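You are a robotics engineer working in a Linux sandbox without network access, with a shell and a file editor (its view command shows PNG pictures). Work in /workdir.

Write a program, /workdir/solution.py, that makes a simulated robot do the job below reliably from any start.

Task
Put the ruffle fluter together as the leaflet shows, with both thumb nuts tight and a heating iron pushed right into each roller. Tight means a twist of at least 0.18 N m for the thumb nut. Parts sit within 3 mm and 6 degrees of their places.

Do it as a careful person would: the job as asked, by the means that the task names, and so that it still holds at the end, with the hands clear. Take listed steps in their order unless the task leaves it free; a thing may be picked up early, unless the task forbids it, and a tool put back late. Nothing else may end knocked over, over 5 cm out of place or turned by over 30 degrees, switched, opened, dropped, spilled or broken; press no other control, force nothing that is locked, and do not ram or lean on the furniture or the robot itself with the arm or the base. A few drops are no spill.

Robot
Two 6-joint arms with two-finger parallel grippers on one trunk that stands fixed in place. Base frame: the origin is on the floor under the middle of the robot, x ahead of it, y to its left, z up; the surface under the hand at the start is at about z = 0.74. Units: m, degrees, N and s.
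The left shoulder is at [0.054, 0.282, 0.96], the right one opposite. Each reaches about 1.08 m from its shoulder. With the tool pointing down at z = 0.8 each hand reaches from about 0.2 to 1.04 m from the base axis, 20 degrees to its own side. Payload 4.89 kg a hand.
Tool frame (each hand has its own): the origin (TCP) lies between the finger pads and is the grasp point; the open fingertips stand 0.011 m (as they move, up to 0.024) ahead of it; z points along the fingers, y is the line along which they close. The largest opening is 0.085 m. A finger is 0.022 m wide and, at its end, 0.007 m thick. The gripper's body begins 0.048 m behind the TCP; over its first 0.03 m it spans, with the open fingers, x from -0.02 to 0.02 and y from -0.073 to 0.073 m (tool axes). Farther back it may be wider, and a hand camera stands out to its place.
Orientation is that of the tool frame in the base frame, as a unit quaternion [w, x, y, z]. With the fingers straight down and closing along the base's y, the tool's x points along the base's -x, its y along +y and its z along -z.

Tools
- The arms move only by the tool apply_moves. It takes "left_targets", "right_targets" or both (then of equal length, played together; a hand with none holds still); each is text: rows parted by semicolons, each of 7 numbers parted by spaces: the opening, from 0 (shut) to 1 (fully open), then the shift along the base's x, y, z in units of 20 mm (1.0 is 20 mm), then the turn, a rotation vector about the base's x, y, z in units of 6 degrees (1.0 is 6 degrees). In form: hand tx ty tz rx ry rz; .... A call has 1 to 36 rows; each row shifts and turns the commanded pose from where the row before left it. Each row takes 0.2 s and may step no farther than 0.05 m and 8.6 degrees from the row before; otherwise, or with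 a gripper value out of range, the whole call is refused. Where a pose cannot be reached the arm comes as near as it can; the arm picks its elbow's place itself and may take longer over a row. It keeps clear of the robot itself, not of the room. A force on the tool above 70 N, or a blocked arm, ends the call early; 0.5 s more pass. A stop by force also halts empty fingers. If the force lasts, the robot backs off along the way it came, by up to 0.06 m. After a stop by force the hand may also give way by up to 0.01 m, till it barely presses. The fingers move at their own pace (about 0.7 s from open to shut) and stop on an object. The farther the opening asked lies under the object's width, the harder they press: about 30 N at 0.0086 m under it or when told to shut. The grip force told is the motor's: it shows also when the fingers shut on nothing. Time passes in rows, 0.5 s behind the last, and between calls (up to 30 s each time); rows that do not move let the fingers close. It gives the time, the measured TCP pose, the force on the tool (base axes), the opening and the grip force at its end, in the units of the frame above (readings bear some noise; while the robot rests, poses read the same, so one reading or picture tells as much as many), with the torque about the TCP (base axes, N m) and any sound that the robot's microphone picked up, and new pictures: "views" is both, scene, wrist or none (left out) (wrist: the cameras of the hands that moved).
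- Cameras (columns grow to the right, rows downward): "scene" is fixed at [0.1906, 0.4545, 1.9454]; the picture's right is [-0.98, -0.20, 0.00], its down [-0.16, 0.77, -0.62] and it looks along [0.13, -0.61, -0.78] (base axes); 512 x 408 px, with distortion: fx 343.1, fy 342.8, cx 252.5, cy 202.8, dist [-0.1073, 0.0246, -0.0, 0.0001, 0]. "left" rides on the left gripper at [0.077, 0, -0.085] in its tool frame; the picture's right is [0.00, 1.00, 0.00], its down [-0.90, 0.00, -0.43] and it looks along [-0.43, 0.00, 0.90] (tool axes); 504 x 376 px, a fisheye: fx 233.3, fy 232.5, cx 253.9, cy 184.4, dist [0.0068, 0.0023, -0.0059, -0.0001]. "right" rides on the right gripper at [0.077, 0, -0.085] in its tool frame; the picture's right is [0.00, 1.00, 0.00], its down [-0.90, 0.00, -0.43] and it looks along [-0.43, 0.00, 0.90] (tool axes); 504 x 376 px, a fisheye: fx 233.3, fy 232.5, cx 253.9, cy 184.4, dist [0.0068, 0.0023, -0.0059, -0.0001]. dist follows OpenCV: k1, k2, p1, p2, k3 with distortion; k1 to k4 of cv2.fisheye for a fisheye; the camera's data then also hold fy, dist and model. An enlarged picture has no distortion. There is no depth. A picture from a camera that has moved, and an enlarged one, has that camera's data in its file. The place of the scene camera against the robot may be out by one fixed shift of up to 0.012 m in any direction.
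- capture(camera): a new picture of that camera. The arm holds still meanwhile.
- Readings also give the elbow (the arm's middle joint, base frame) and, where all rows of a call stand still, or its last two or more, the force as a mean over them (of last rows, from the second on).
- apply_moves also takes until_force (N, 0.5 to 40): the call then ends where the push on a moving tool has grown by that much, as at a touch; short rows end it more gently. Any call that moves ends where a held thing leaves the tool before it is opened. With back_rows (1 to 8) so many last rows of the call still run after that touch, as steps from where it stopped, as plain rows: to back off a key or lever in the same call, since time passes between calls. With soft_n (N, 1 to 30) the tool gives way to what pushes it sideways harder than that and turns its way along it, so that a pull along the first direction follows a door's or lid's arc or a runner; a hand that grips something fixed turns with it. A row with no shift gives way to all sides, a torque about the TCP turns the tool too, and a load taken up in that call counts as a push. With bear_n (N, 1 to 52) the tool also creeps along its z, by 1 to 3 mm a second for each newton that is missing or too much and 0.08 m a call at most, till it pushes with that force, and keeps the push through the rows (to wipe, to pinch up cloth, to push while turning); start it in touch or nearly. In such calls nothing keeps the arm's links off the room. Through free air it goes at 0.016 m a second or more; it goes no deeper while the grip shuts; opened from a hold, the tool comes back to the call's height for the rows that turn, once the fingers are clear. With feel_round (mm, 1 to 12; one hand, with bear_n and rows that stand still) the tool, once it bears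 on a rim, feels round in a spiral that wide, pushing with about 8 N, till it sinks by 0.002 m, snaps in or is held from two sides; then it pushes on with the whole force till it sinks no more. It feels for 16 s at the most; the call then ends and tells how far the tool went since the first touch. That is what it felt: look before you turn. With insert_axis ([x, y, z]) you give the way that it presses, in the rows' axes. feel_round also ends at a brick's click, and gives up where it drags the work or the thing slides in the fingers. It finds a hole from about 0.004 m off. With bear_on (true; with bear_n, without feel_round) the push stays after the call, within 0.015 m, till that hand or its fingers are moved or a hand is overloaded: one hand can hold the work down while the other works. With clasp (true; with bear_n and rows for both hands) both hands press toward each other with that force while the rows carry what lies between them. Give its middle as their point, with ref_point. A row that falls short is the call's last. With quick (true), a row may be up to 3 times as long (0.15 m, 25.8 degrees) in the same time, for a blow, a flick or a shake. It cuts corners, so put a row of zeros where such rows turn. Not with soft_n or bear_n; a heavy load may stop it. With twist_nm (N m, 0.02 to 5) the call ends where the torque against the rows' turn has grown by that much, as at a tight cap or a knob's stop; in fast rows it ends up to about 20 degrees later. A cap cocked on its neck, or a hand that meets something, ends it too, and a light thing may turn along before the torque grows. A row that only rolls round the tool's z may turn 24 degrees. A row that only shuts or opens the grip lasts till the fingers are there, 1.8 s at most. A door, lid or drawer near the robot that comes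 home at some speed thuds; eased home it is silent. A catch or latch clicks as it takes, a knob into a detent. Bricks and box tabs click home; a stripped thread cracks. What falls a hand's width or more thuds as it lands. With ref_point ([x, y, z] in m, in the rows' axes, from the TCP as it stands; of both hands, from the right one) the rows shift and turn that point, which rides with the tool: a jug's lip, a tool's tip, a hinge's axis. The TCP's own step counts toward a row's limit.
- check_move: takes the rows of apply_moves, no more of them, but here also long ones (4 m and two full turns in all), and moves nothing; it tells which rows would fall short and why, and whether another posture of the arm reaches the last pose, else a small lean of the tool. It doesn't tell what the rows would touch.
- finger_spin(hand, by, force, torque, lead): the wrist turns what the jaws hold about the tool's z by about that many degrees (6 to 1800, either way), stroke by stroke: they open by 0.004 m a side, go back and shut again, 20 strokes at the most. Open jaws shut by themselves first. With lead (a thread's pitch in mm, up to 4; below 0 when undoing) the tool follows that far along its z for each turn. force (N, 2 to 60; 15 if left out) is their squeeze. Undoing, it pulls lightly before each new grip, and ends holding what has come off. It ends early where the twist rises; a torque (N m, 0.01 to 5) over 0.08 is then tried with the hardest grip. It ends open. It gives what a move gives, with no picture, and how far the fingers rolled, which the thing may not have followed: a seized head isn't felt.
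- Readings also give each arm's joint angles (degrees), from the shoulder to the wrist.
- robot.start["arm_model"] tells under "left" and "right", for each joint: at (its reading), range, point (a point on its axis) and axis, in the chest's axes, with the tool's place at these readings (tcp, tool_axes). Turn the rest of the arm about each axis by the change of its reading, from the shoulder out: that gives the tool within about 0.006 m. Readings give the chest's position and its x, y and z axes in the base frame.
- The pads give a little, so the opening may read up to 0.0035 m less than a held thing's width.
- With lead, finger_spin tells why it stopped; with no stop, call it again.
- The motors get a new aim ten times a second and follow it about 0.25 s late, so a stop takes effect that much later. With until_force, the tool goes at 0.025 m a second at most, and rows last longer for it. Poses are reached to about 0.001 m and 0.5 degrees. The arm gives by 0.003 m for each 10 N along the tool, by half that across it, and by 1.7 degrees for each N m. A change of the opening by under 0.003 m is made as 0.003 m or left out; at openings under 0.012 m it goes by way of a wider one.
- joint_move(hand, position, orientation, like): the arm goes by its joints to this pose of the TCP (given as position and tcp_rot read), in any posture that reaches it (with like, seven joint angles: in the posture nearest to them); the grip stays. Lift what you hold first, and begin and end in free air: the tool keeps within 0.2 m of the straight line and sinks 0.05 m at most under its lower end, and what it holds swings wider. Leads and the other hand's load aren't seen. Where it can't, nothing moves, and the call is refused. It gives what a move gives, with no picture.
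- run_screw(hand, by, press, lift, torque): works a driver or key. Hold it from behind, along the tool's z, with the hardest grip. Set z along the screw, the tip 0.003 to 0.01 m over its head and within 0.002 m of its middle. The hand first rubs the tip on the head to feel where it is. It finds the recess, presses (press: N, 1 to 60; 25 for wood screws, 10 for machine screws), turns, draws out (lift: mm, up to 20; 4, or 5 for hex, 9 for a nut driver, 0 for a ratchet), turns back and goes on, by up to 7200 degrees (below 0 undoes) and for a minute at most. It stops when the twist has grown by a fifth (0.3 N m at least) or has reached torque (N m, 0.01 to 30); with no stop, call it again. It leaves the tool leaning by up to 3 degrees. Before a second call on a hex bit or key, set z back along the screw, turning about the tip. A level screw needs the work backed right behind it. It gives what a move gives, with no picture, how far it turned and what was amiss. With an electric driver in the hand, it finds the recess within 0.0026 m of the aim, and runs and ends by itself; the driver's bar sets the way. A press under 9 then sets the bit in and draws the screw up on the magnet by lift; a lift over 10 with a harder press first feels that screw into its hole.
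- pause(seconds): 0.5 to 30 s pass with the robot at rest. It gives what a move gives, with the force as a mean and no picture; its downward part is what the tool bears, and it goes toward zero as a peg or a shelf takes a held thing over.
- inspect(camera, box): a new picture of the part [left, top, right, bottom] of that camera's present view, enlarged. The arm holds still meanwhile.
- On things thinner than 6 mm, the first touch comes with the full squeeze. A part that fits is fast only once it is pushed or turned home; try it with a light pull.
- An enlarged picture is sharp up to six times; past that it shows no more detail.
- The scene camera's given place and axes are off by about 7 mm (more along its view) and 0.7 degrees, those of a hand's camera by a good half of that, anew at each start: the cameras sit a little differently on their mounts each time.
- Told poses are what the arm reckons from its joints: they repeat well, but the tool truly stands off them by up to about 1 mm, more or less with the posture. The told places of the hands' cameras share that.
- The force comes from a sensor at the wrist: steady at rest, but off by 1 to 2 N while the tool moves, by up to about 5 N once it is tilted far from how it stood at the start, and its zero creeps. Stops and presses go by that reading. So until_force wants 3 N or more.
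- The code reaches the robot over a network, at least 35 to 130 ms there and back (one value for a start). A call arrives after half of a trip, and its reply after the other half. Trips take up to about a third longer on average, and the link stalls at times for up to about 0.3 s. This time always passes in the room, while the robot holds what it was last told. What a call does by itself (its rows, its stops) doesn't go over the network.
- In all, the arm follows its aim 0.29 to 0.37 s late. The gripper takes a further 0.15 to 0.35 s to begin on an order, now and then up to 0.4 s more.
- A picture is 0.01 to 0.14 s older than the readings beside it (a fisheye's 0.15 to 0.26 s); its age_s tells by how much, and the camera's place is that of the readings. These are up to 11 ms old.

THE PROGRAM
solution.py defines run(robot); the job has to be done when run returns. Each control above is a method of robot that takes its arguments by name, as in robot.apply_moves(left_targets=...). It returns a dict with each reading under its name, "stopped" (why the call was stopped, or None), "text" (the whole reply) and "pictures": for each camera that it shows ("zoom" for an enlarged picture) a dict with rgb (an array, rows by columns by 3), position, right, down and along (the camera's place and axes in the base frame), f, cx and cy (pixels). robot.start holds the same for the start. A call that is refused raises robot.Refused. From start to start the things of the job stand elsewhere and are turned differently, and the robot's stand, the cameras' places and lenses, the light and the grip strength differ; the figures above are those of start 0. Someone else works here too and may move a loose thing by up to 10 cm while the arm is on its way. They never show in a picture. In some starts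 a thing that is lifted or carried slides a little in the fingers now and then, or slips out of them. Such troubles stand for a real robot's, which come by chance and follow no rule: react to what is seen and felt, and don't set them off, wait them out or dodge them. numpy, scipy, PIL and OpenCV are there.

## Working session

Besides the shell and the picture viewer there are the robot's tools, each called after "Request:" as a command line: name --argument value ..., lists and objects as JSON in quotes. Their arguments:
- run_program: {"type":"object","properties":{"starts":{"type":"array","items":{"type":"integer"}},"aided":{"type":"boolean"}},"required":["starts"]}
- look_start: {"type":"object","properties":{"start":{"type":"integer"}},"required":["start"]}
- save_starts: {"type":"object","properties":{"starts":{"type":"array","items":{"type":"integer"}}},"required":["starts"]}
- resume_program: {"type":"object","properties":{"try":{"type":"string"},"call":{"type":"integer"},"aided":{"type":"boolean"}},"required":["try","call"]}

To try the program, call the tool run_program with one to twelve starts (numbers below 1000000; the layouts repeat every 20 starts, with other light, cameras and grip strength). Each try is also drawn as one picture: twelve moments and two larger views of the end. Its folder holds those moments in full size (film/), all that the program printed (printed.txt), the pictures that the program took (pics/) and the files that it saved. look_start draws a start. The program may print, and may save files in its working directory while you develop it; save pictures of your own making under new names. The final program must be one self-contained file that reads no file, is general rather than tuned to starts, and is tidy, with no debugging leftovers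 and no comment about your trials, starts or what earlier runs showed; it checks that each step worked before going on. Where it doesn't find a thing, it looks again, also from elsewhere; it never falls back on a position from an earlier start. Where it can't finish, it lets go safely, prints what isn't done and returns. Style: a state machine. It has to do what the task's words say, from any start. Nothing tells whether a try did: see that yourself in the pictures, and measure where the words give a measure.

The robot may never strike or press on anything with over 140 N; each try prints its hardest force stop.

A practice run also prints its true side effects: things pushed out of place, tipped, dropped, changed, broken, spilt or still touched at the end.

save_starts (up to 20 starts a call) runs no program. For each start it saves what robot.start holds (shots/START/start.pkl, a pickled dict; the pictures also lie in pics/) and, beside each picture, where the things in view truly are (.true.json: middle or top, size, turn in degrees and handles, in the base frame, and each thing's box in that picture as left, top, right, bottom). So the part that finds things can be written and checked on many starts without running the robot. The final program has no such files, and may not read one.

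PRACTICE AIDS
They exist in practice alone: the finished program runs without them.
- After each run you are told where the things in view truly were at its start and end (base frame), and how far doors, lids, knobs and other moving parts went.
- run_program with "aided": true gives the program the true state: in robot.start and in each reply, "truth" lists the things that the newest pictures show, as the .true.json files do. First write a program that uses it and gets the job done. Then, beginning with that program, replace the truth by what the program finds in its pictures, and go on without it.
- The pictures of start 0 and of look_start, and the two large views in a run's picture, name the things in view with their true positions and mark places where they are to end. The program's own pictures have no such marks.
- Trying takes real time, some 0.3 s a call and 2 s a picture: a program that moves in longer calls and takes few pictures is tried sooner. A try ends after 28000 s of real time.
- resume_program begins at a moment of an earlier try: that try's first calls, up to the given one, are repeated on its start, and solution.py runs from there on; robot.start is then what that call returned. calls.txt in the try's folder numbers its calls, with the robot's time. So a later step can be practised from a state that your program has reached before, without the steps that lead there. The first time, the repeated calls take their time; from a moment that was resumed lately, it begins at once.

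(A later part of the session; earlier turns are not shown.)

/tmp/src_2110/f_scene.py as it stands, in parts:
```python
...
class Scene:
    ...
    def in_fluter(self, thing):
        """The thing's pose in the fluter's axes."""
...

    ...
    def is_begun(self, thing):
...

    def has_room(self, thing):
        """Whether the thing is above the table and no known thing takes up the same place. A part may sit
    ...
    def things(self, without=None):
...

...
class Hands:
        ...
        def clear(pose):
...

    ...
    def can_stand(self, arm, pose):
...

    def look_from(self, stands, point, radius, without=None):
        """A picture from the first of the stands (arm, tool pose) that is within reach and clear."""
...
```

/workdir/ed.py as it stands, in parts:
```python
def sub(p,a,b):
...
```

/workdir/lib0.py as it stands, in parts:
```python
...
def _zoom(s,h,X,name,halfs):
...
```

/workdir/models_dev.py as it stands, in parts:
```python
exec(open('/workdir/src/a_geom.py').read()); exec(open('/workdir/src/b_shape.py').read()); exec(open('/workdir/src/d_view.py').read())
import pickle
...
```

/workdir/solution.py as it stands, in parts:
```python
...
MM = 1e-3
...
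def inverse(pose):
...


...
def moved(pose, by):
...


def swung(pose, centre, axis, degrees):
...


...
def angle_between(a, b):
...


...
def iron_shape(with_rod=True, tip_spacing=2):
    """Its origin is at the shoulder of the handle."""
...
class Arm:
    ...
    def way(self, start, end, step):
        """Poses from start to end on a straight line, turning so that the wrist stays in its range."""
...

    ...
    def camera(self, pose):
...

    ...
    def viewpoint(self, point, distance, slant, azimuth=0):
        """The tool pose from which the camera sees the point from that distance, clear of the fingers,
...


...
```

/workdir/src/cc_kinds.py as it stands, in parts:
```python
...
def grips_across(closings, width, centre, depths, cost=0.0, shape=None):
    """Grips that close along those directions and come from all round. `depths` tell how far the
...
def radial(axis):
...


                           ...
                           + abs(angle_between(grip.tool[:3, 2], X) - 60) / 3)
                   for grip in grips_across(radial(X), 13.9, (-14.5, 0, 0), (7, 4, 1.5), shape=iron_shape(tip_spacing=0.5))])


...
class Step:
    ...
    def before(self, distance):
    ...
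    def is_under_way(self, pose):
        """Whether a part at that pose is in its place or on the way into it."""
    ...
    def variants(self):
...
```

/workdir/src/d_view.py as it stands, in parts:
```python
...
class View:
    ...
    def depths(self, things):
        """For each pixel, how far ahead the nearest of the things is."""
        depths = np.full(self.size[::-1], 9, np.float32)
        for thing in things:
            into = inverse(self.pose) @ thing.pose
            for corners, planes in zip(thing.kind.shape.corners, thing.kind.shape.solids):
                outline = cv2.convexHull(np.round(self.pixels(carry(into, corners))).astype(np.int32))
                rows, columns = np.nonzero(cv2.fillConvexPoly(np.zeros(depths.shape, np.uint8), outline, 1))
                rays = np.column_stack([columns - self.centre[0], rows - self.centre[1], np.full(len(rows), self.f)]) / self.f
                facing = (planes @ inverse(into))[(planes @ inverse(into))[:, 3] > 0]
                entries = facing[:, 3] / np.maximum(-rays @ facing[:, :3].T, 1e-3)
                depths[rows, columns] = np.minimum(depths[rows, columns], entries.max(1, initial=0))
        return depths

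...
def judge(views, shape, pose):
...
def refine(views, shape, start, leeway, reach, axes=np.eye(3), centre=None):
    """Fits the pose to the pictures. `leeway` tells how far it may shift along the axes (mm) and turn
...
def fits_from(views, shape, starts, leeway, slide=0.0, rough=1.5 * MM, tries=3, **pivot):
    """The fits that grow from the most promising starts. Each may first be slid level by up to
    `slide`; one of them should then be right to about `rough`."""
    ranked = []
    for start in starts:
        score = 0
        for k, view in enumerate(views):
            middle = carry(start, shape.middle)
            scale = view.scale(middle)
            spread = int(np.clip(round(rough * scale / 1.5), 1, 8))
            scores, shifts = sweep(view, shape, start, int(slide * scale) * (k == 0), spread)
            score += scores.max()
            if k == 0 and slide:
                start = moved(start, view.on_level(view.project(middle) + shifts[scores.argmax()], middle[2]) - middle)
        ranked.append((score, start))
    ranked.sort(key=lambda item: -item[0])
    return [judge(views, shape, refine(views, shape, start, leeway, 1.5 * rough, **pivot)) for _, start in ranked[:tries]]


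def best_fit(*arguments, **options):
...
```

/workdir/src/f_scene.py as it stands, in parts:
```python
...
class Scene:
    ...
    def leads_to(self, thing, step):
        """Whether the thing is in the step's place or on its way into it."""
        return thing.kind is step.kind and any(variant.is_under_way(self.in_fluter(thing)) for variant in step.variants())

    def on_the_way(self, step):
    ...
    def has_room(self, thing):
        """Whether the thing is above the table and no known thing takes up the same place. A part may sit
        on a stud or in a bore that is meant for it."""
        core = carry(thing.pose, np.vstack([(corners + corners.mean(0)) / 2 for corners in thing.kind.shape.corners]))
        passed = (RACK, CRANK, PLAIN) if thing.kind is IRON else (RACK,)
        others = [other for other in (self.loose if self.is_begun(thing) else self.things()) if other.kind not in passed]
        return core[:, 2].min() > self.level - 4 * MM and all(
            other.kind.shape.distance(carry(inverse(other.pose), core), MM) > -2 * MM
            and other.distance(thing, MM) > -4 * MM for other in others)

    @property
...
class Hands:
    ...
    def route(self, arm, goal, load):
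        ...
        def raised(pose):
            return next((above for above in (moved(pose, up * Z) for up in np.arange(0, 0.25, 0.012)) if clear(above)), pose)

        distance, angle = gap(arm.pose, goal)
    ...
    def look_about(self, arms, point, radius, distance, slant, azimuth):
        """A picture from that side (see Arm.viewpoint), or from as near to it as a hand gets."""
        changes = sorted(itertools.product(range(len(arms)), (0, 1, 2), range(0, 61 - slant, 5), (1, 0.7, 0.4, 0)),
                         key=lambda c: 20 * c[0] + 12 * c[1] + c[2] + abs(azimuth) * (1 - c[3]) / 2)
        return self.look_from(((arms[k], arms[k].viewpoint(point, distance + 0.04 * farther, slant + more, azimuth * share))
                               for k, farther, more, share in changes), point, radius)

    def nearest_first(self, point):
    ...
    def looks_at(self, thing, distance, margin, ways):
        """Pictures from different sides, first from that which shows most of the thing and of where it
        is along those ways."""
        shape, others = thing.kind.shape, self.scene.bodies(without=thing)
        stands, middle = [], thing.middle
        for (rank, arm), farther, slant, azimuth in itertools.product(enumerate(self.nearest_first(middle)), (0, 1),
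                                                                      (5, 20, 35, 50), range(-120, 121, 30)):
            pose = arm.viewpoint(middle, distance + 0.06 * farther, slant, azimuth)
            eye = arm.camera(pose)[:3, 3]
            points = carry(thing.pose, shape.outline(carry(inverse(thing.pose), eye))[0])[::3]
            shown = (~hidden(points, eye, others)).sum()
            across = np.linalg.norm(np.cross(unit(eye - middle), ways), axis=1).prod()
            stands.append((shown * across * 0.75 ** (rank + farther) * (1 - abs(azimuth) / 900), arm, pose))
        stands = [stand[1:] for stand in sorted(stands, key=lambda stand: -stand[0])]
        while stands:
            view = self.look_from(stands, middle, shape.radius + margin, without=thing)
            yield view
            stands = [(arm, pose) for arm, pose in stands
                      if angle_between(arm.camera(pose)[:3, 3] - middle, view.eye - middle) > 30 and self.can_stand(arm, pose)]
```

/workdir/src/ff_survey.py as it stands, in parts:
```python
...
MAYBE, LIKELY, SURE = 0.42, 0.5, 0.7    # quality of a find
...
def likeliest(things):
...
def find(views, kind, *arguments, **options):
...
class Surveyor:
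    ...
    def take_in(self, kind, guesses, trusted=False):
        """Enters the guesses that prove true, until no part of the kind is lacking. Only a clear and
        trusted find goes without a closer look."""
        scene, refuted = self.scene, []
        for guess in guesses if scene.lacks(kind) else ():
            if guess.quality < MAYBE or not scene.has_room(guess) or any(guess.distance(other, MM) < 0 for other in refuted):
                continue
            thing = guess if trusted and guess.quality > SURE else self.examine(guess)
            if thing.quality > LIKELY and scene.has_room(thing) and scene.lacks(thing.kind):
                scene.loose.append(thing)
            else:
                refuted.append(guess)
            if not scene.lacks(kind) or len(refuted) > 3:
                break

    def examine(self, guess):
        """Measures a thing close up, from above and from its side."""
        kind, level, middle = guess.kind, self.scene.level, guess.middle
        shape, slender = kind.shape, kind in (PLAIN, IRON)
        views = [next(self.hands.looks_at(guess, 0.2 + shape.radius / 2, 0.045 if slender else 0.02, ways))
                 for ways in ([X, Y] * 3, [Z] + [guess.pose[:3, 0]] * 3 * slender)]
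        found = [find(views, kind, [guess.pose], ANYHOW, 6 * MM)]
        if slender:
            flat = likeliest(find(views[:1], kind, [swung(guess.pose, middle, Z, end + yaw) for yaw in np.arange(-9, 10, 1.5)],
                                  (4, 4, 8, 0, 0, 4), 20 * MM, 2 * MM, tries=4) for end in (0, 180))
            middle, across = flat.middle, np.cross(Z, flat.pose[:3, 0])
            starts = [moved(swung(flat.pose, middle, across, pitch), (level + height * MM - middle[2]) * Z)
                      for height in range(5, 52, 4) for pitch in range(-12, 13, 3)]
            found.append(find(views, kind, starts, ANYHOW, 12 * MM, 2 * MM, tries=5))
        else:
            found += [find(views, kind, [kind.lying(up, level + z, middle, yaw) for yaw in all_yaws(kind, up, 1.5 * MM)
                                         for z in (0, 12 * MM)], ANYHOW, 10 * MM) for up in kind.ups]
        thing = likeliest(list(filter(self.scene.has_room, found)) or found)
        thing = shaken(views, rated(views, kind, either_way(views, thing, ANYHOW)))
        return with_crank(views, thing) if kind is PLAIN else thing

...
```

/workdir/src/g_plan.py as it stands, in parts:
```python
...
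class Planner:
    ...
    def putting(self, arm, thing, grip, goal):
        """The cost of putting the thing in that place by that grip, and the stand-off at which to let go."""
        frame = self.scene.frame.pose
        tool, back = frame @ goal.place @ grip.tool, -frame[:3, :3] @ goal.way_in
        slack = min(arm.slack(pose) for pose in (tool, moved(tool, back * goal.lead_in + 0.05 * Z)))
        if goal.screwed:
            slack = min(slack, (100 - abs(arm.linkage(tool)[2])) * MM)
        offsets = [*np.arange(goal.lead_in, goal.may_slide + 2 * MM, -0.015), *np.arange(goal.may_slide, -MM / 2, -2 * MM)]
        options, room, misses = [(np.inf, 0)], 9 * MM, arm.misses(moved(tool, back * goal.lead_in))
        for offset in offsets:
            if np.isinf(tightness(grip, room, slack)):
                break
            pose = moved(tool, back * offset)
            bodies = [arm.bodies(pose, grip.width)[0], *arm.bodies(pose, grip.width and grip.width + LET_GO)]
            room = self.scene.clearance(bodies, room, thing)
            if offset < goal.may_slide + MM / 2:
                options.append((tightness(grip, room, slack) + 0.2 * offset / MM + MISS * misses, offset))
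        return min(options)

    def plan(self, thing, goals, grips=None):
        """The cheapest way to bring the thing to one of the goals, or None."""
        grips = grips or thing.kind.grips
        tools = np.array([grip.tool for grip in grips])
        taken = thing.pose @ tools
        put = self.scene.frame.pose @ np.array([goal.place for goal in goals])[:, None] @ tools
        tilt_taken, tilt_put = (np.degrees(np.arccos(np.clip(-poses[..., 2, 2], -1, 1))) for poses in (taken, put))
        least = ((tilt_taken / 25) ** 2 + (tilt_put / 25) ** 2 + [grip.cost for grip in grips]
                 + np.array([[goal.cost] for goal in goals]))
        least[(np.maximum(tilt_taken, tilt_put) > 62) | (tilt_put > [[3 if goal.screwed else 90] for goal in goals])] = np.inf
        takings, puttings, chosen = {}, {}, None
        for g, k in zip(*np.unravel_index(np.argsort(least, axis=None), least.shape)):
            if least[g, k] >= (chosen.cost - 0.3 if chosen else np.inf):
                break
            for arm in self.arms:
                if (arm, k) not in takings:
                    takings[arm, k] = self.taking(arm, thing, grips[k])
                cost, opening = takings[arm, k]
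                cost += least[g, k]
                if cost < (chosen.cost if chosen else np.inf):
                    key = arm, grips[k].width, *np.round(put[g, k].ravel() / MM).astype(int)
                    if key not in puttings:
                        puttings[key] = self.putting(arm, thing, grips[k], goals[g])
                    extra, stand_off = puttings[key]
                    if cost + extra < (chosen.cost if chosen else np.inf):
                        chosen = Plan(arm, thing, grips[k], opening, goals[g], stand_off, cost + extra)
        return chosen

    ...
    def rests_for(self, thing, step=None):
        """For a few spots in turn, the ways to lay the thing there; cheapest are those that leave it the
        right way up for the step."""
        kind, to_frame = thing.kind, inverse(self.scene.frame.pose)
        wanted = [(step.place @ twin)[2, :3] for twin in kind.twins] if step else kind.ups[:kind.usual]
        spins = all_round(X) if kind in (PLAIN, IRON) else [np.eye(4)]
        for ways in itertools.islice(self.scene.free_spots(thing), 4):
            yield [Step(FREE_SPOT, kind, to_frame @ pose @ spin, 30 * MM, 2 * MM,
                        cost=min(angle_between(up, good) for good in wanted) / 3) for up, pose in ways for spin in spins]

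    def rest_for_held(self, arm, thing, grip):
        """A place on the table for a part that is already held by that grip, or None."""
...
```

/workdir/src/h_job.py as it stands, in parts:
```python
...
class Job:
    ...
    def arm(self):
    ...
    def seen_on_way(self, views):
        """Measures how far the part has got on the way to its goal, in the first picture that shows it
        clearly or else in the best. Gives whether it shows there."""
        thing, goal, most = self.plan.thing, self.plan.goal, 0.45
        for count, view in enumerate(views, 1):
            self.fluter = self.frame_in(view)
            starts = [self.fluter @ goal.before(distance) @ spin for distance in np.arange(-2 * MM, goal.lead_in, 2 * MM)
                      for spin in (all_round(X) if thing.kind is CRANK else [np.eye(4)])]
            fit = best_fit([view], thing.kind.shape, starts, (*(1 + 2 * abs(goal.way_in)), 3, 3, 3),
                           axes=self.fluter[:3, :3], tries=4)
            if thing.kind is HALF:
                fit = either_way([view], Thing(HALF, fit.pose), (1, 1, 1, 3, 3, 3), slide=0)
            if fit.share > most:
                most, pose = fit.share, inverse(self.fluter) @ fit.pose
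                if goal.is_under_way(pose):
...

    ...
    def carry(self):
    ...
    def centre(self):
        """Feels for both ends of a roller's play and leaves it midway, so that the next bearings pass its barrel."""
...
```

```bash
cd /workdir && cp -r src /tmp/src_0100 && printf '\n\n' >> src/d_view.py && python3 - <<'E'
from ed import sub
sub('src/cc_kinds.py','''                   for grip in grips_across(radial(X), 13.9, (-14.5, 0, 0), (7, 4, 1.5), shape=iron_shape(tip_spacing=0.5))])''',
'''                   for grip in grips_across(radial(X), 13.9, (-14.5, 0, 0), (7, 4, 1.5),
                                            shape=iron_shape(tip_spacing=0.5))])''')
sub('src/d_view.py','''                rays = np.column_stack([columns - self.centre[0], rows - self.centre[1], np.full(len(rows), self.f)]) / self.f
''','''                rays = np.column_stack([(np.column_stack([columns, rows]) - self.centre) / self.f, np.ones(len(rows))])
''')
sub('src/d_view.py','''    return [judge(views, shape, refine(views, shape, start, leeway, 1.5 * rough, **pivot)) for _, start in ranked[:tries]]
''','''    return [judge(views, shape, refine(views, shape, start, leeway, 1.5 * rough, **pivot))
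            for _, start in ranked[:tries]]
''')
sub('src/f_scene.py','''        return thing.kind is step.kind and any(variant.is_under_way(self.in_fluter(thing)) for variant in step.variants())
''','''        return thing.kind is step.kind and any(way.is_under_way(self.in_fluter(thing)) for way in step.variants())
''')
sub('src/f_scene.py','''        others = [other for other in (self.loose if self.is_begun(thing) else self.things()) if other.kind not in passed]
        return core[:, 2].min() > self.level - 4 * MM and all(
            other.kind.shape.distance(carry(inverse(other.pose), core), MM) > -2 * MM
            and other.distance(thing, MM) > -4 * MM for other in others)
''','''        others = self.loose if self.is_begun(thing) else self.things()
        return core[:, 2].min() > self.level - 4 * MM and all(
            other.kind.shape.distance(carry(inverse(other.pose), core), MM) > -2 * MM
            and other.distance(thing, MM) > -4 * MM for other in others if other.kind not in passed)
''')
sub('src/f_scene.py','''            return next((above for above in (moved(pose, up * Z) for up in np.arange(0, 0.25, 0.012)) if clear(above)), pose)
''','''            return next(filter(clear, (moved(pose, up * Z) for up in np.arange(0, 0.25, 0.012))), pose)
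''')
sub('src/f_scene.py','''        return self.look_from(((arms[k], arms[k].viewpoint(point, distance + 0.04 * farther, slant + more, azimuth * share))
                               for k, farther, more, share in changes), point, radius)
''','''        stands = ((arms[k], arms[k].viewpoint(point, distance + 0.04 * farther, slant + more, azimuth * share))
                  for k, farther, more, share in changes)
        return self.look_from(stands, point, radius)
''')
sub('src/f_scene.py','''                      if angle_between(arm.camera(pose)[:3, 3] - middle, view.eye - middle) > 30 and self.can_stand(arm, pose)]
''','''                      if angle_between(arm.camera(pose)[:3, 3] - middle, view.eye - middle) > 30
                      and self.can_stand(arm, pose)]
''')
sub('src/ff_survey.py','''            if guess.quality < MAYBE or not scene.has_room(guess) or any(guess.distance(other, MM) < 0 for other in refuted):
''','''            if (guess.quality < MAYBE or not scene.has_room(guess)
                    or any(guess.distance(other, MM) < 0 for other in refuted)):
''')
sub('src/ff_survey.py','''            flat = likeliest(find(views[:1], kind, [swung(guess.pose, middle, Z, end + yaw) for yaw in np.arange(-9, 10, 1.5)],
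                                  (4, 4, 8, 0, 0, 4), 20 * MM, 2 * MM, tries=4) for end in (0, 180))
''','''            fans = ([swung(guess.pose, middle, Z, end + yaw) for yaw in np.arange(-9, 10, 1.5)] for end in (0, 180))
            flat = likeliest(find(views[:1], kind, fan, (4, 4, 8, 0, 0, 4), 20 * MM, 2 * MM, tries=4) for fan in fans)
''')
sub('src/g_plan.py','''        offsets = [*np.arange(goal.lead_in, goal.may_slide + 2 * MM, -0.015), *np.arange(goal.may_slide, -MM / 2, -2 * MM)]
''','''        offsets = [*np.arange(goal.lead_in, goal.may_slide + 2 * MM, -0.015),
                   *np.arange(goal.may_slide, -MM / 2, -2 * MM)]
''')
sub('src/g_plan.py','''        least[(np.maximum(tilt_taken, tilt_put) > 62) | (tilt_put > [[3 if goal.screwed else 90] for goal in goals])] = np.inf
''','''        least[(tilt_taken > 62) | (tilt_put > [[3 if goal.screwed else 62] for goal in goals])] = np.inf
''')
sub('src/g_plan.py','''                        cost=min(angle_between(up, good) for good in wanted) / 3) for up, pose in ways for spin in spins]
''','''                        cost=min(angle_between(up, good) for good in wanted) / 3)
                   for up, pose in ways for spin in spins]
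''')
sub('src/h_job.py','''            starts = [self.fluter @ goal.before(distance) @ spin for distance in np.arange(-2 * MM, goal.lead_in, 2 * MM)
                      for spin in''','''            starts = [self.fluter @ goal.before(distance) @ spin
                      for distance in np.arange(-2 * MM, goal.lead_in, 2 * MM)
                      for spin in''')
E
python3 build.py && awk 'length>120{print FILENAME": "FNR": "length}' solution.py; python3 -c "import solution" && diff -r /tmp/src_0100 src | head -120; cat t41.py | head -40
```

```text
diff -r /tmp/src_0100/cc_kinds.py src/cc_kinds.py
96c96,97
<                    for grip in grips_across(radial(X), 13.9, (-14.5, 0, 0), (7, 4, 1.5), shape=iron_shape(tip_spacing=0.5))])
---
>                    for grip in grips_across(radial(X), 13.9, (-14.5, 0, 0), (7, 4, 1.5),
>                                             shape=iron_shape(tip_spacing=0.5))])
diff -r /tmp/src_0100/d_view.py src/d_view.py
163c163
<                 rays = np.column_stack([columns - self.centre[0], rows - self.centre[1], np.full(len(rows), self.f)]) / self.f
---
>                 rays = np.column_stack([(np.column_stack([columns, rows]) - self.centre) / self.f, np.ones(len(rows))])
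350c350,351
<     return [judge(views, shape, refine(views, shape, start, leeway, 1.5 * rough, **pivot)) for _, start in ranked[:tries]]
---
>     return [judge(views, shape, refine(views, shape, start, leeway, 1.5 * rough, **pivot))
>             for _, start in ranked[:tries]]
377a379,380
> 
> 
diff -r /tmp/src_0100/f_scene.py src/f_scene.py
95c95
<         return thing.kind is step.kind and any(variant.is_under_way(self.in_fluter(thing)) for variant in step.variants())
---
>         return thing.kind is step.kind and any(way.is_under_way(self.in_fluter(thing)) for way in step.variants())
108c108
<         others = [other for other in (self.loose if self.is_begun(thing) else self.things()) if other.kind not in passed]
---
>         others = self.loose if self.is_begun(thing) else self.things()
111c111
<             and other.distance(thing, MM) > -4 * MM for other in others)
---
>             and other.distance(thing, MM) > -4 * MM for other in others if other.kind not in passed)
169c169
<             return next((above for above in (moved(pose, up * Z) for up in np.arange(0, 0.25, 0.012)) if clear(above)), pose)
---
>             return next(filter(clear, (moved(pose, up * Z) for up in np.arange(0, 0.25, 0.012))), pose)
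213,214c213,215
<         return self.look_from(((arms[k], arms[k].viewpoint(point, distance + 0.04 * farther, slant + more, azimuth * share))
<                                for k, farther, more, share in changes), point, radius)
---
>         stands = ((arms[k], arms[k].viewpoint(point, distance + 0.04 * farther, slant + more, azimuth * share))
>                   for k, farther, more, share in changes)
>         return self.look_from(stands, point, radius)
238c239,240
<                       if angle_between(arm.camera(pose)[:3, 3] - middle, view.eye - middle) > 30 and self.can_stand(arm, pose)]
---
>                       if angle_between(arm.camera(pose)[:3, 3] - middle, view.eye - middle) > 30
>                       and self.can_stand(arm, pose)]
diff -r /tmp/src_0100/ff_survey.py src/ff_survey.py
274c274,275
<             if guess.quality < MAYBE or not scene.has_room(guess) or any(guess.distance(other, MM) < 0 for other in refuted):
---
>             if (guess.quality < MAYBE or not scene.has_room(guess)
>                     or any(guess.distance(other, MM) < 0 for other in refuted)):
292,293c293,294
<             flat = likeliest(find(views[:1], kind, [swung(guess.pose, middle, Z, end + yaw) for yaw in np.arange(-9, 10, 1.5)],
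<                                   (4, 4, 8, 0, 0, 4), 20 * MM, 2 * MM, tries=4) for end in (0, 180))
---
>             fans = ([swung(guess.pose, middle, Z, end + yaw) for yaw in np.arange(-9, 10, 1.5)] for end in (0, 180))
>             flat = likeliest(find(views[:1], kind, fan, (4, 4, 8, 0, 0, 4), 20 * MM, 2 * MM, tries=4) for fan in fans)
diff -r /tmp/src_0100/g_plan.py src/g_plan.py
59c59,60
<         offsets = [*np.arange(goal.lead_in, goal.may_slide + 2 * MM, -0.015), *np.arange(goal.may_slide, -MM / 2, -2 * MM)]
---
>         offsets = [*np.arange(goal.lead_in, goal.may_slide + 2 * MM, -0.015),
>                    *np.arange(goal.may_slide, -MM / 2, -2 * MM)]
80c81
<         least[(np.maximum(tilt_taken, tilt_put) > 62) | (tilt_put > [[3 if goal.screwed else 90] for goal in goals])] = np.inf
---
>         least[(tilt_taken > 62) | (tilt_put > [[3 if goal.screwed else 62] for goal in goals])] = np.inf
114c115,116
<                         cost=min(angle_between(up, good) for good in wanted) / 3) for up, pose in ways for spin in spins]
---
>                         cost=min(angle_between(up, good) for good in wanted) / 3)
>                    for up, pose in ways for spin in spins]
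diff -r /tmp/src_0100/h_job.py src/h_job.py
102c102,103
<             starts = [self.fluter @ goal.before(distance) @ spin for distance in np.arange(-2 * MM, goal.lead_in, 2 * MM)
---
>             starts = [self.fluter @ goal.before(distance) @ spin
>                       for distance in np.arange(-2 * MM, goal.lead_in, 2 * MM)
from t13 import *
def chain(run,snap,kind,pose=None):
    sc,h,pl=setup(run,snap)
    if sc.lacks(kind): sc.loose.append(Thing(kind,None))
    t=[t for t in sc.loose if t.kind is kind][0]
    if pose: t.pose=kind.lying(pose[0],sc.level,np.array(pose[1]),pose[2])
    for i in range(3):
        t0=time.time()
        try: p=pl.next_move(sc.undone[0])
        except Trouble as e: print(' ',e); break
        print(' ',p.arm.side,p.thing.kind.name,p.goal.name,round(p.goal.cost),'cost',round(p.cost,1),np.round(p.grip.tool[:3,3]/MM,1),round(p.grip.width/MM),'up',np.round(p.goal.place[2,:3],2),'tilts',round(angle_between(-Z,(t.pose@p.grip.tool)[:3,2])),round(angle_between(-Z,(p.goal.place@p.grip.tool)[:3,2])),'cpu',round(time.time()-t0),flush=True)
        p.thing.pose=sc.frame.pose@p.goal.place
        if p.goal.name!=FREE_SPOT or kind is YOKE and p.goal.cost<25: break
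if __name__=='__main__':
  import glob
  last=lambda r,k=1: sorted(int(f.split('/')[-1][:-4]) for f in glob.glob(rundir(r)+'/snap/*'))[-k]
  for r,k,xy in (('039_start141',2,(0.505,0.015)),('039_start155',2,(0.72,0.2))):
    for up,yaw in ((-Z,127),(-Z,27),(YOKE.ups[2],127),(YOKE.ups[2],20),(YOKE.ups[2],200)):
        print(r,np.round(up,2),yaw); chain(r,last(r,k),YOKE,(up,xy,yaw))
```

Request:
run_program --starts '[200,201,202,203,204,205,206,207]'

```text
start 200: the program ran to its end; ended at 1867 s after 926 calls; force stops 0; side effects: none; picture: runs/044_start200/film.png
truly, at the start (base frame, m): half bearing middle [0.43, 0.173, 0.748], turned 23.0 degrees; half bearing middle [0.412, 0.108, 0.748], turned -59.0 degrees; double bearing middle [0.665, 0.274, 0.755], turned -117.0 degrees; rubber buffer middle [0.517, -0.163, 0.747], turned -135.0 degrees; half bearing middle [0.796, 0.023, 0.748], turned 28.0 degrees; half bearing middle [0.491, 0.123, 0.748], turned -82.0 degrees; double bearing middle [0.58, 0.199, 0.755], turned 52.0 degrees; rubber buffer middle [0.571, 0.104, 0.747], turned 99.0 degrees; crank roller middle [0.463, -0.266, 0.755], turned 154.0 degrees; plain roller middle [0.686, -0.318, 0.784], turned -95.0 degrees; heating iron middle [0.74, -0.307, 0.774], turned -95.0 degrees; heating iron middle [0.785, -0.311, 0.774], turned -95.0 degrees; fluter yoke middle [0.67, 0.085, 0.753], turned -122.0 degrees; feed block middle [0.469, 0.003, 0.767], turned 94.0 degrees; thumb nut middle [0.732, -0.039, 0.748], turned -93.0 degrees; thumb nut middle [0.591, -0.176, 0.748], turned 46.0 degrees
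truly, at the end (base frame, m): half bearing middle [0.6, -0.012, 0.782], turned -90.0 degrees; half bearing middle [0.6, -0.012, 0.828], turned -90.0 degrees; double bearing middle [0.6, -0.128, 0.805], turned -90.0 degrees; rubber buffer middle [0.6, -0.128, 0.842], turned 90.0 degrees; half bearing middle [0.6, -0.128, 0.782], turned 90.0 degrees; half bearing middle [0.6, -0.128, 0.828], turned 90.0 degrees; double bearing middle [0.6, -0.012, 0.805], turned 90.0 degrees; rubber buffer middle [0.6, -0.012, 0.842], turned 90.0 degrees; crank roller middle [0.6, -0.091, 0.779], turned -90.0 degrees; plain roller middle [0.6, -0.071, 0.819], turned 90.0 degrees; heating iron middle [0.6, -0.036, 0.819], turned -90.0 degrees; heating iron middle [0.6, -0.036, 0.789], turned -90.0 degrees; fluter yoke middle [0.601, -0.069, 0.863], turned 90.0 degrees; feed block middle [0.555, -0.07, 0.779], turned 89.0 degrees; thumb nut middle [0.619, -0.012, 0.864], turned -75.0 degrees; thumb nut middle [0.619, -0.128, 0.864], turned 177.0 degrees
The fluter is put together.

start 201: the program ran to its end; ended at 1676 s after 710 calls; force stops 0; side effects: none; picture: runs/044_start201/film.png
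truly, at the start (base frame, m): half bearing middle [0.549, 0.324, 0.748], turned -46.0 degrees; half bearing middle [0.621, 0.164, 0.748], turned -74.0 degrees; double bearing middle [0.718, 0.256, 0.755], turned -120.0 degrees; rubber buffer middle [0.558, 0.2, 0.747], turned 11.0 degrees; half bearing middle [0.639, 0.238, 0.748], turned 69.0 degrees; half bearing middle [0.527, 0.1, 0.748], turned -89.0 degrees; double bearing middle [0.372, 0.203, 0.755], turned -69.0 degrees; rubber buffer middle [0.442, 0.387, 0.747], turned -113.0 degrees; crank roller middle [0.497, -0.057, 0.755], turned 84.0 degrees; plain roller middle [0.697, -0.254, 0.784], turned -87.0 degrees; heating iron middle [0.749, -0.237, 0.774], turned -87.0 degrees; heating iron middle [0.794, -0.235, 0.774], turned -87.0 degrees; fluter yoke middle [0.847, 0.336, 0.753], turned -169.0 degrees; feed block middle [0.766, 0.16, 0.767], turned -42.0 degrees; thumb nut middle [0.712, -0.014, 0.748], turned -66.0 degrees; thumb nut middle [0.814, -0.095, 0.748], turned -162.0 degrees
truly, at the end (base frame, m): half bearing middle [0.65, -0.028, 0.782], turned -90.0 degrees; half bearing middle [0.65, -0.028, 0.828], turned -90.0 degrees; double bearing middle [0.65, -0.028, 0.805], turned -90.0 degrees; rubber buffer middle [0.65, -0.028, 0.842], turned -90.0 degrees; half bearing middle [0.65, 0.088, 0.782], turned 90.0 degrees; half bearing middle [0.65, 0.088, 0.828], turned -90.0 degrees; double bearing middle [0.65, 0.088, 0.805], turned 90.0 degrees; rubber buffer middle [0.65, 0.088, 0.842], turned 90.0 degrees; crank roller middle [0.65, 0.009, 0.779], turned -90.0 degrees; plain roller middle [0.65, 0.029, 0.819], turned -90.0 degrees; heating iron middle [0.65, 0.064, 0.819], turned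 -90.0 degrees; heating iron middle [0.65, 0.064, 0.789], turned -90.0 degrees; fluter yoke middle [0.651, 0.031, 0.863], turned -90.0 degrees; feed block middle [0.605, 0.03, 0.779], turned 90.0 degrees; thumb nut middle [0.669, -0.028, 0.864], turned 75.0 degrees; thumb nut middle [0.669, 0.088, 0.864], turned -116.0 degrees
PICK: the double bearing is not where it was seen
PICK: the thumb nut is not where it was seen
CARRY: the left hand was stopped: stopped in row 6 (left hand): the held thing left the tool; the commanded pose is now the measured one
The fluter is put together.

start 202: the program ran to its end; ended at 1953 s after 822 calls; force stops 0; side effects: none; picture: runs/044_start202/film.png
truly, at the start (base frame, m): half bearing middle [0.606, 0.145, 0.748], turned -7.0 degrees; half bearing middle [0.381, 0.096, 0.748], turned -108.0 degrees; double bearing middle [0.768, 0.176, 0.755], turned -148.0 degrees; rubber buffer middle [0.537, 0.323, 0.747], turned -97.0 degrees; half bearing middle [0.525, 0.04, 0.748], turned 87.0 degrees; half bearing middle [0.508, 0.106, 0.748], turned -125.0 degrees; double bearing middle [0.689, 0.061, 0.755], turned 46.0 degrees; rubber buffer middle [0.434, -0.113, 0.747], turned -34.0 degrees; crank roller middle [0.506, -0.275, 0.755], turned 68.0 degrees; plain roller middle [0.691, -0.26, 0.784], turned -95.0 degrees; heating iron middle [0.745, -0.25, 0.774], turned -95.0 degrees; heating iron middle [0.79, -0.253, 0.774], turned -95.0 degrees; fluter yoke middle [0.638, 0.252, 0.753], turned -10.0 degrees; feed block middle [0.778, 0.114, 0.767], turned 172.0 degrees; thumb nut middle [0.734, -0.05, 0.748], turned 48.0 degrees; thumb nut middle [0.679, -0.049, 0.748], turned -88.0 degrees
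truly, at the end (base frame, m): half bearing middle [0.6, -0.012, 0.782], turned 90.0 degrees; half bearing middle [0.6, -0.128, 0.828], turned -89.0 degrees; double bearing middle [0.6, -0.128, 0.805], turned -90.0 degrees; rubber buffer middle [0.6, -0.128, 0.842], turned -90.0 degrees; half bearing middle [0.6, -0.128, 0.782], turned 90.0 degrees; half bearing middle [0.6, -0.012, 0.828], turned 90.0 degrees; double bearing middle [0.6, -0.012, 0.805], turned 90.0 degrees; rubber buffer middle [0.6, -0.012, 0.842], turned 90.0 degrees; crank roller middle [0.599, -0.091, 0.779], turned -90.0 degrees; plain roller middle [0.6, -0.071, 0.819], turned -90.0 degrees; heating iron middle [0.6, -0.036, 0.789], turned -90.0 degrees; heating iron middle [0.6, -0.036, 0.819], turned -90.0 degrees; fluter yoke middle [0.6, -0.069, 0.863], turned 90.0 degrees; feed block middle [0.555, -0.071, 0.779], turned -90.0 degrees; thumb nut middle [0.619, -0.128, 0.864], turned -17.0 degrees; thumb nut middle [0.619, -0.012, 0.864], turned 172.0 degrees
PICK: the double bearing is not where it was seen
CARRY: the right hand was stopped: stopped in row 6 (right hand): the held thing left the tool; the commanded pose is now the measured one
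CARRY: the left hand was stopped: stopped in row 4 (left hand): the held thing left the tool; the commanded pose is now the measured one
CARRY: the right hand was stopped: stopped in row 9 (right hand): the held thing left the tool; the commanded pose is now the measured one
CARRY: the right hand was stopped: stopped in row 5 (right hand): the held thing left the tool; the commanded pose is now the measured one
The fluter is put together.

start 203: the program ran to its end; ended at 1568 s after 651 calls; force stops 0; side effects: none; picture: runs/044_start203/film.png
truly, at the start (base frame, m): half bearing middle [0.523, -0.027, 0.748], turned -143.0 degrees; half bearing middle [0.486, 0.072, 0.748], turned -120.0 degrees; double bearing middle [0.748, -0.001, 0.755], turned -154.0 degrees; rubber buffer middle [0.563, -0.088, 0.747], turned -4.0 degrees; half bearing middle [0.575, 0.283, 0.748], turned -121.0 degrees; half bearing middle [0.553, 0.079, 0.748], turned -80.0 degrees; double bearing middle [0.792, 0.012, 0.755], turned 179.0 degrees; rubber buffer middle [0.465, -0.159, 0.747], turned 50.0 degrees; crank roller middle [0.65, -0.273, 0.774], turned -110.0 degrees; plain roller middle [0.713, -0.275, 0.784], turned -110.0 degrees; heating iron middle [0.768, -0.279, 0.774], turned -110.0 degrees; heating iron middle [0.81, -0.294, 0.774], turned -110.0 degrees; fluter yoke middle [0.741, 0.143, 0.753], turned 157.0 degrees; feed block middle [0.804, -0.079, 0.767], turned 170.0 degrees; thumb nut middle [0.824, 0.06, 0.748], turned -13.0 degrees; thumb nut middle [0.839, -0.165, 0.748], turned 62.0 degrees
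truly, at the end (base frame, m): half bearing middle [0.65, -0.012, 0.782], turned -90.0 degrees; half bearing middle [0.65, -0.012, 0.828], turned -90.0 degrees; double bearing middle [0.65, -0.128, 0.805], turned 90.0 degrees; rubber buffer middle [0.65, -0.128, 0.842], turned -90.0 degrees; half bearing middle [0.65, -0.128, 0.782], turned -90.0 degrees; half bearing middle [0.65, -0.128, 0.828], turned 90.0 degrees; double bearing middle [0.65, -0.012, 0.805], turned 90.0 degrees; rubber buffer middle [0.65, -0.012, 0.842], turned -90.0 degrees; crank roller middle [0.65, -0.09, 0.779], turned -90.0 degrees; plain roller middle [0.65, -0.071, 0.819], turned -90.0 degrees; heating iron middle [0.65, -0.036, 0.789], turned -90.0 degrees; heating iron middle [0.65, -0.036, 0.819], turned -90.0 degrees; fluter yoke middle [0.651, -0.069, 0.863], turned -90.0 degrees; feed block middle [0.605, -0.07, 0.779], turned 90.0 degrees; thumb nut middle [0.669, -0.128, 0.864], turned 113.0 degrees; thumb nut middle [0.669, -0.012, 0.864], turned 95.0 degrees
PICK: the right hand was stopped: stopped in row 4 (right hand): the held thing left the tool; the commanded pose is now the measured one
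The fluter is put together.

start 204: the program ran to its end; ended at 1594 s after 753 calls; force stops 0; side effects: none; picture: runs/044_start204/film.png
truly, at the start (base frame, m): half bearing middle [0.567, 0.247, 0.748], turned -143.0 degrees; half bearing middle [0.687, 0.236, 0.748], turned -67.0 degrees; double bearing middle [0.694, 0.375, 0.755], turned -13.0 degrees; rubber buffer middle [0.573, 0.365, 0.747], turned 10.0 degrees; half bearing middle [0.654, 0.088, 0.748], turned -27.0 degrees; half bearing middle [0.697, 0.158, 0.748], turned -71.0 degrees; double bearing middle [0.882, 0.362, 0.755], turned -86.0 degrees; rubber buffer middle [0.782, 0.193, 0.747], turned 139.0 degrees; crank roller middle [0.688, -0.122, 0.758], turned -88.0 degrees; plain roller middle [0.842, -0.233, 0.784], turned -94.0 degrees; heating iron middle [0.896, -0.222, 0.774], turned -94.0 degrees; heating iron middle [0.94, -0.225, 0.774], turned -94.0 degrees; fluter yoke middle [0.886, 0.106, 0.753], turned -140.0 degrees; feed block middle [0.808, 0.325, 0.767], turned 153.0 degrees; thumb nut middle [0.799, -0.073, 0.748], turned 64.0 degrees; thumb nut middle [0.751, -0.121, 0.748], turned -5.0 degrees
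truly, at the end (base frame, m): half bearing middle [0.75, 0.088, 0.782], turned -90.0 degrees; half bearing middle [0.75, 0.088, 0.828], turned -90.0 degrees; double bearing middle [0.75, -0.028, 0.805], turned 90.0 degrees; rubber buffer middle [0.75, -0.028, 0.842], turned -90.0 degrees; half bearing middle [0.75, -0.028, 0.782], turned -90.0 degrees; half bearing middle [0.75, -0.028, 0.828], turned -90.0 degrees; double bearing middle [0.75, 0.088, 0.805], turned -90.0 degrees; crank roller middle [0.751, 0.009, 0.779], turned -90.0 degrees; plain roller middle [0.75, 0.029, 0.819], turned -90.0 degrees; heating iron middle [0.75, 0.064, 0.789], turned -90.0 degrees; heating iron middle [0.75, 0.064, 0.819], turned -90.0 degrees; fluter yoke middle [0.751, 0.031, 0.863], turned -90.0 degrees; feed block middle [0.705, 0.031, 0.779], turned -90.0 degrees; thumb nut middle [0.769, -0.028, 0.864], turned 70.0 degrees; thumb nut middle [0.769, 0.088, 0.864], turned 120.0 degrees; hoop cage middle [0.71, 0.523, 0.778], turned 90.0 degrees
PICK: the double bearing is not where it was seen
The fluter is put together.

start 205: the program ran to its end; ended at 1789 s after 800 calls; force stops 0; side effects: none; picture: runs/044_start205/film.png
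truly, at the start (base frame, m): half bearing middle [0.403, 0.314, 0.748], turned -15.0 degrees; half bearing middle [0.616, 0.113, 0.748], turned -109.0 degrees; double bearing middle [0.393, 0.109, 0.755], turned 73.0 degrees; rubber buffer middle [0.634, 0.281, 0.747], turned 153.0 degrees; half bearing middle [0.465, 0.193, 0.748], turned 141.0 degrees; half bearing middle [0.412, -0.033, 0.748], turned -124.0 degrees; double bearing middle [0.709, 0.268, 0.755], turned -109.0 degrees; rubber buffer middle [0.76, -0.059, 0.747], turned 61.0 degrees; crank roller middle [0.444, -0.249, 0.763], turned -58.0 degrees; plain roller middle [0.574, -0.318, 0.784], turned -90.0 degrees; heating iron middle [0.627, -0.302, 0.774], turned -90.0 degrees; heating iron middle [0.672, -0.302, 0.774], turned -90.0 degrees; fluter yoke middle [0.73, 0.149, 0.753], turned 23.0 degrees; feed block middle [0.703, 0.028, 0.767], turned -29.0 degrees; thumb nut middle [0.692, -0.131, 0.748], turned -20.0 degrees; thumb nut middle [0.612, -0.197, 0.748], turned 126.0 degrees
truly, at the end (base frame, m): half bearing middle [0.6, -0.128, 0.782], turned 90.0 degrees; half bearing middle [0.6, -0.128, 0.828], turned -90.0 degrees; double bearing middle [0.6, -0.012, 0.805], turned 90.0 degrees; rubber buffer middle [0.6, -0.012, 0.842], turned -90.0 degrees; half bearing middle [0.6, -0.012, 0.782], turned -90.0 degrees; half bearing middle [0.6, -0.012, 0.828], turned -90.0 degrees; double bearing middle [0.6, -0.128, 0.805], turned -90.0 degrees; rubber buffer middle [0.6, -0.128, 0.842], turned 90.0 degrees; crank roller middle [0.599, -0.091, 0.779], turned -90.0 degrees; plain roller middle [0.6, -0.071, 0.819], turned -90.0 degrees; heating iron middle [0.6, -0.036, 0.819],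 turned -90.0 degrees; heating iron middle [0.6, -0.036, 0.789], turned -90.0 degrees; fluter yoke middle [0.6, -0.069, 0.863], turned -90.0 degrees; feed block middle [0.554, -0.069, 0.779], turned 90.0 degrees; thumb nut middle [0.619, -0.012, 0.864], turned -146.0 degrees; thumb nut middle [0.619, -0.128, 0.864], turned -86.0 degrees
PICK: the crank roller is not where it was seen
The fluter is put together.

start 206: the program ran to its end; ended at 1991 s after 950 calls; force stops 0; side effects: none; picture: runs/044_start206/film.png
truly, at the start (base frame, m): half bearing middle [0.783, 0.03, 0.748], turned 76.0 degrees; half bearing middle [0.551, 0.004, 0.748], turned -57.0 degrees; double bearing middle [0.693, 0.332, 0.755], turned 21.0 degrees; rubber buffer middle [0.822, -0.055, 0.747], turned -125.0 degrees; half bearing middle [0.599, 0.231, 0.748], turned 30.0 degrees; half bearing middle [0.529, 0.052, 0.748], turned -64.0 degrees; double bearing middle [0.504, 0.29, 0.755], turned 88.0 degrees; rubber buffer middle [0.8, 0.077, 0.747], turned -63.0 degrees; crank roller middle [0.479, -0.216, 0.755], turned -112.0 degrees; plain roller middle [0.768, -0.301, 0.784], turned -109.0 degrees; heating iron middle [0.823, -0.304, 0.774], turned -109.0 degrees; heating iron middle [0.866, -0.318, 0.774], turned -109.0 degrees; fluter yoke middle [0.868, 0.268, 0.753], turned 36.0 degrees; feed block middle [0.679, 0.107, 0.767], turned -77.0 degrees; thumb nut middle [0.833, 0.022, 0.748], turned 86.0 degrees; thumb nut middle [0.826, -0.161, 0.748], turned 7.0 degrees
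truly, at the end (base frame, m): half bearing middle [0.7, -0.128, 0.782], turned 90.0 degrees; half bearing middle [0.7, -0.128, 0.828], turned 90.0 degrees; double bearing middle [0.7, -0.012, 0.805], turned -90.0 degrees; rubber buffer middle [0.7, -0.012, 0.842], turned 90.0 degrees; half bearing middle [0.7, -0.012, 0.782], turned 90.0 degrees; half bearing middle [0.7, -0.012, 0.828], turned 90.0 degrees; double bearing middle [0.7, -0.128, 0.805], turned -90.0 degrees; rubber buffer middle [0.7, -0.128, 0.842], turned 90.0 degrees; crank roller middle [0.699, -0.091, 0.779], turned -90.0 degrees; plain roller middle [0.7, -0.071, 0.819], turned 90.0 degrees; heating iron middle [0.7, -0.036, 0.819], turned -90.0 degrees; heating iron middle [0.7, -0.035, 0.789], turned -90.0 degrees; fluter yoke middle [0.701, -0.069, 0.863], turned -90.0 degrees; feed block middle [0.654, -0.07, 0.779], turned 90.0 degrees; thumb nut middle [0.719, -0.128, 0.864], turned -150.0 degrees; thumb nut middle [0.719, -0.012, 0.864], turned 22.0 degrees
CARRY: the right hand was stopped: stopped in row 7 (right hand): the held thing left the tool; the commanded pose is now the measured one
CARRY: the right hand was stopped: stopped in row 16 (right hand): the held thing left the tool; the commanded pose is now the measured one
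CARRY: the right hand fell short of its aim
CARRY: the left hand was stopped: stopped in row 4 (left hand): the held thing left the tool; the commanded pose is now the measured one
The fluter is put together.

start 207: the program ran to its end; ended at 1514 s after 649 calls; force stops 0; side effects: none; picture: runs/044_start207/film.png
truly, at the start (base frame, m): half bearing middle [0.513, -0.08, 0.748], turned -48.0 degrees; half bearing middle [0.463, -0.03, 0.748], turned -88.0 degrees; double bearing middle [0.638, 0.142, 0.755], turned -119.0 degrees; rubber buffer middle [0.562, 0.179, 0.747], turned 59.0 degrees; half bearing middle [0.799, -0.061, 0.748], turned 62.0 degrees; half bearing middle [0.646, 0.051, 0.748], turned -59.0 degrees; double bearing middle [0.846, 0.048, 0.755], turned 62.0 degrees; rubber buffer middle [0.744, -0.225, 0.747], turned -52.0 degrees; crank roller middle [0.528, -0.322, 0.755], turned 123.0 degrees; plain roller middle [0.741, -0.375, 0.784], turned -77.0 degrees; heating iron middle [0.789, -0.348, 0.774], turned -77.0 degrees; heating iron middle [0.833, -0.338, 0.774], turned -77.0 degrees; fluter yoke middle [0.806, 0.153, 0.753], turned 103.0 degrees; feed block middle [0.498, -0.135, 0.767], turned -171.0 degrees; thumb nut middle [0.764, -0.175, 0.748], turned 174.0 degrees; thumb nut middle [0.733, -0.129, 0.748], turned -109.0 degrees
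truly, at the end (base frame, m): half bearing middle [0.65, -0.178, 0.782], turned 90.0 degrees; half bearing middle [0.65, -0.178, 0.828], turned -90.0 degrees; double bearing middle [0.65, -0.062, 0.805], turned 90.0 degrees; rubber buffer middle [0.65, -0.178, 0.842], turned 90.0 degrees; half bearing middle [0.65, -0.062, 0.782], turned 90.0 degrees; half bearing middle [0.65, -0.062, 0.828], turned -90.0 degrees; double bearing middle [0.65, -0.178, 0.805], turned 90.0 degrees; rubber buffer middle [0.65, -0.062, 0.842], turned -90.0 degrees; crank roller middle [0.65, -0.141, 0.779], turned -90.0 degrees; plain roller middle [0.65, -0.121, 0.819], turned 90.0 degrees; heating iron middle [0.65, -0.086, 0.819], turned -90.0 degrees; heating iron middle [0.65, -0.086, 0.789], turned -90.0 degrees; fluter yoke middle [0.65, -0.119, 0.863], turned -90.0 degrees; feed block middle [0.605, -0.121, 0.779], turned -90.0 degrees; thumb nut middle [0.669, -0.062, 0.864], turned -134.0 degrees; thumb nut middle [0.669, -0.178, 0.864], turned 37.0 degrees
PICK: the left hand was stopped: stopped in row 4 (left hand): the held thing left the tool; the commanded pose is now the measured one
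The fluter is put together.
```

View /workdir/runs/044_start204/film.png

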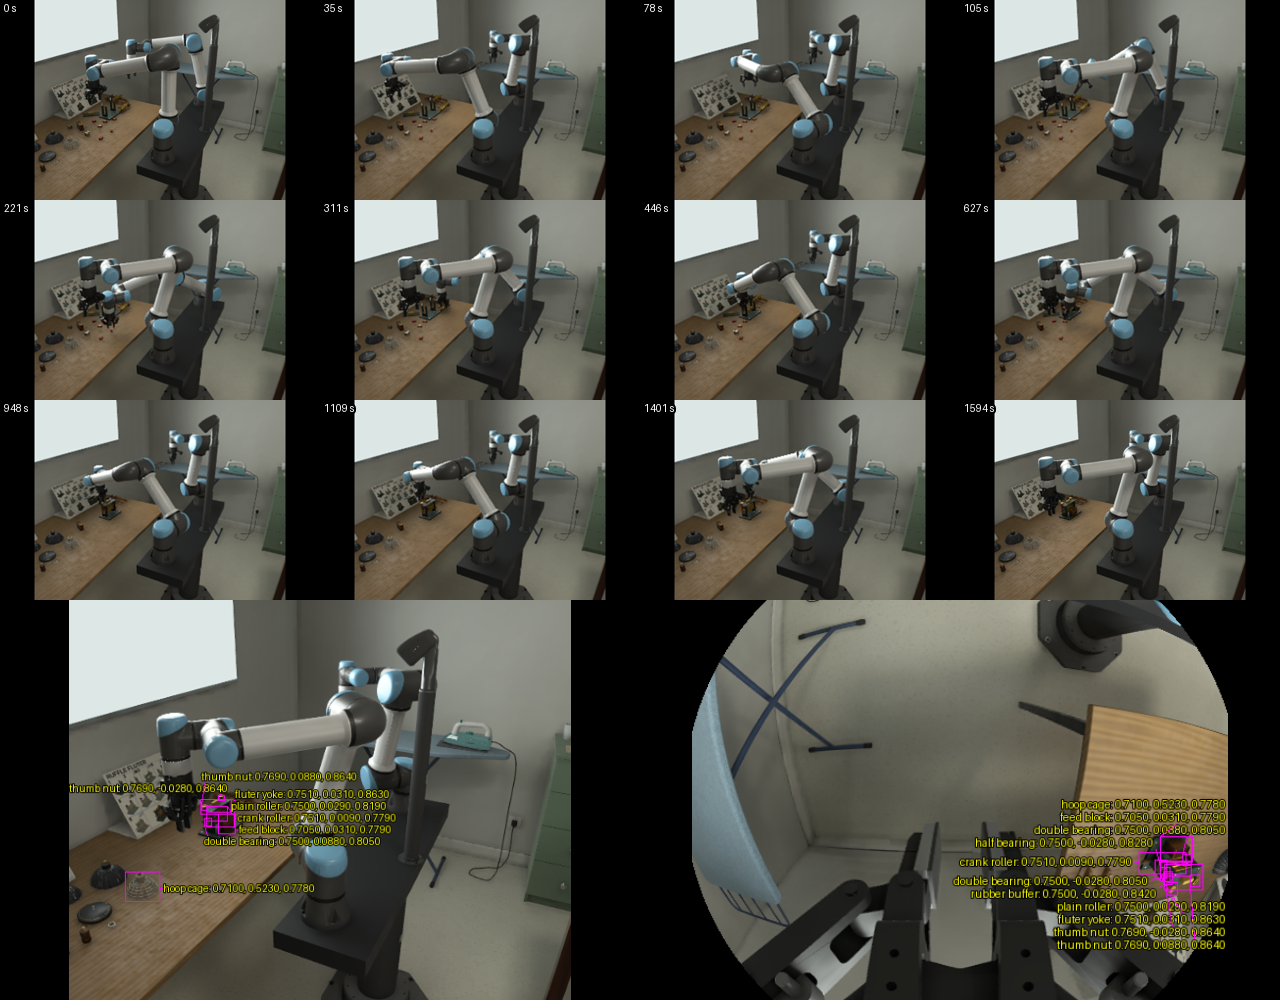

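```bash
cd /workdir && cp solution.py /tmp/final_044.py && cp -r src /tmp/src_044 && ls runs/044_start204 runs/044_start204/film && ls runs/044_start204/pics | tail -30
```

```text
runs/044_start204:
calls.txt
film
film.png
pics
printed.txt
solution.py

runs/044_start204/film:
00_0s.png
01_35s.png
02_78s.png
03_105s.png
04_221s.png
05_311s.png
06_446s.png
07_627s.png
08_948s.png
09_1109s.png
10_1401s.png
11_1594s.png
735_zoom.json
735_zoom.png
738_zoom.json
738_zoom.png
739_zoom.json
739_zoom.png
750_zoom.json
750_zoom.png
753_zoom.json
753_zoom.png
763_zoom.json
763_zoom.png
766_zoom.json
766_zoom.png
767_zoom.json
767_zoom.png
777_zoom.json
777_zoom.png
781_zoom.json
781_zoom.png
789_zoom.json
789_zoom.png
792_zoom.json
792_zoom.png
793_zoom.json
793_zoom.png
803_zoom.json
803_zoom.png
806_zoom.json
806_zoom.png
```

```bash
cd /workdir && cat > endpics.py <<'E'
import sys,glob,cv2,numpy as np
runs=sorted(glob.glob('runs/%s_start*'%sys.argv[1])); ims=[]
for r in runs:
    fs=sorted(glob.glob(r+'/pics/*_zoom.png'),key=lambda f:int(f.split('/')[-1].split('_')[0]))
    im=cv2.imread(fs[-1]); s=480/max(im.shape[:2]); im=cv2.resize(im,None,fx=s,fy=s,interpolation=cv2.INTER_AREA)
    c=np.zeros((480,480,3),np.uint8); c[:im.shape[0],:im.shape[1]]=np.clip(255*(im/255)**0.7,0,255)
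    cv2.putText(c,r.split('start')[1],(5,25),0,0.8,(255,255,0),2); ims.append(c)
while len(ims)%4: ims.append(np.zeros_like(ims[0]))
cv2.imwrite('v/a.png',np.vstack([np.hstack(ims[i:i+4]) for i in range(0,len(ims),4)]))
E
python3 endpics.py 044; tail -5 runs/044_start204/calls.txt | cut -c1-200; grep -c . runs/044_start204/printed.txt
```

```text
749 1583.8 s inspect
750 1586.8 s apply_moves
751 1588.0 s pause
752 1588.2 s inspect
753 1594.0 s apply_moves
2
```

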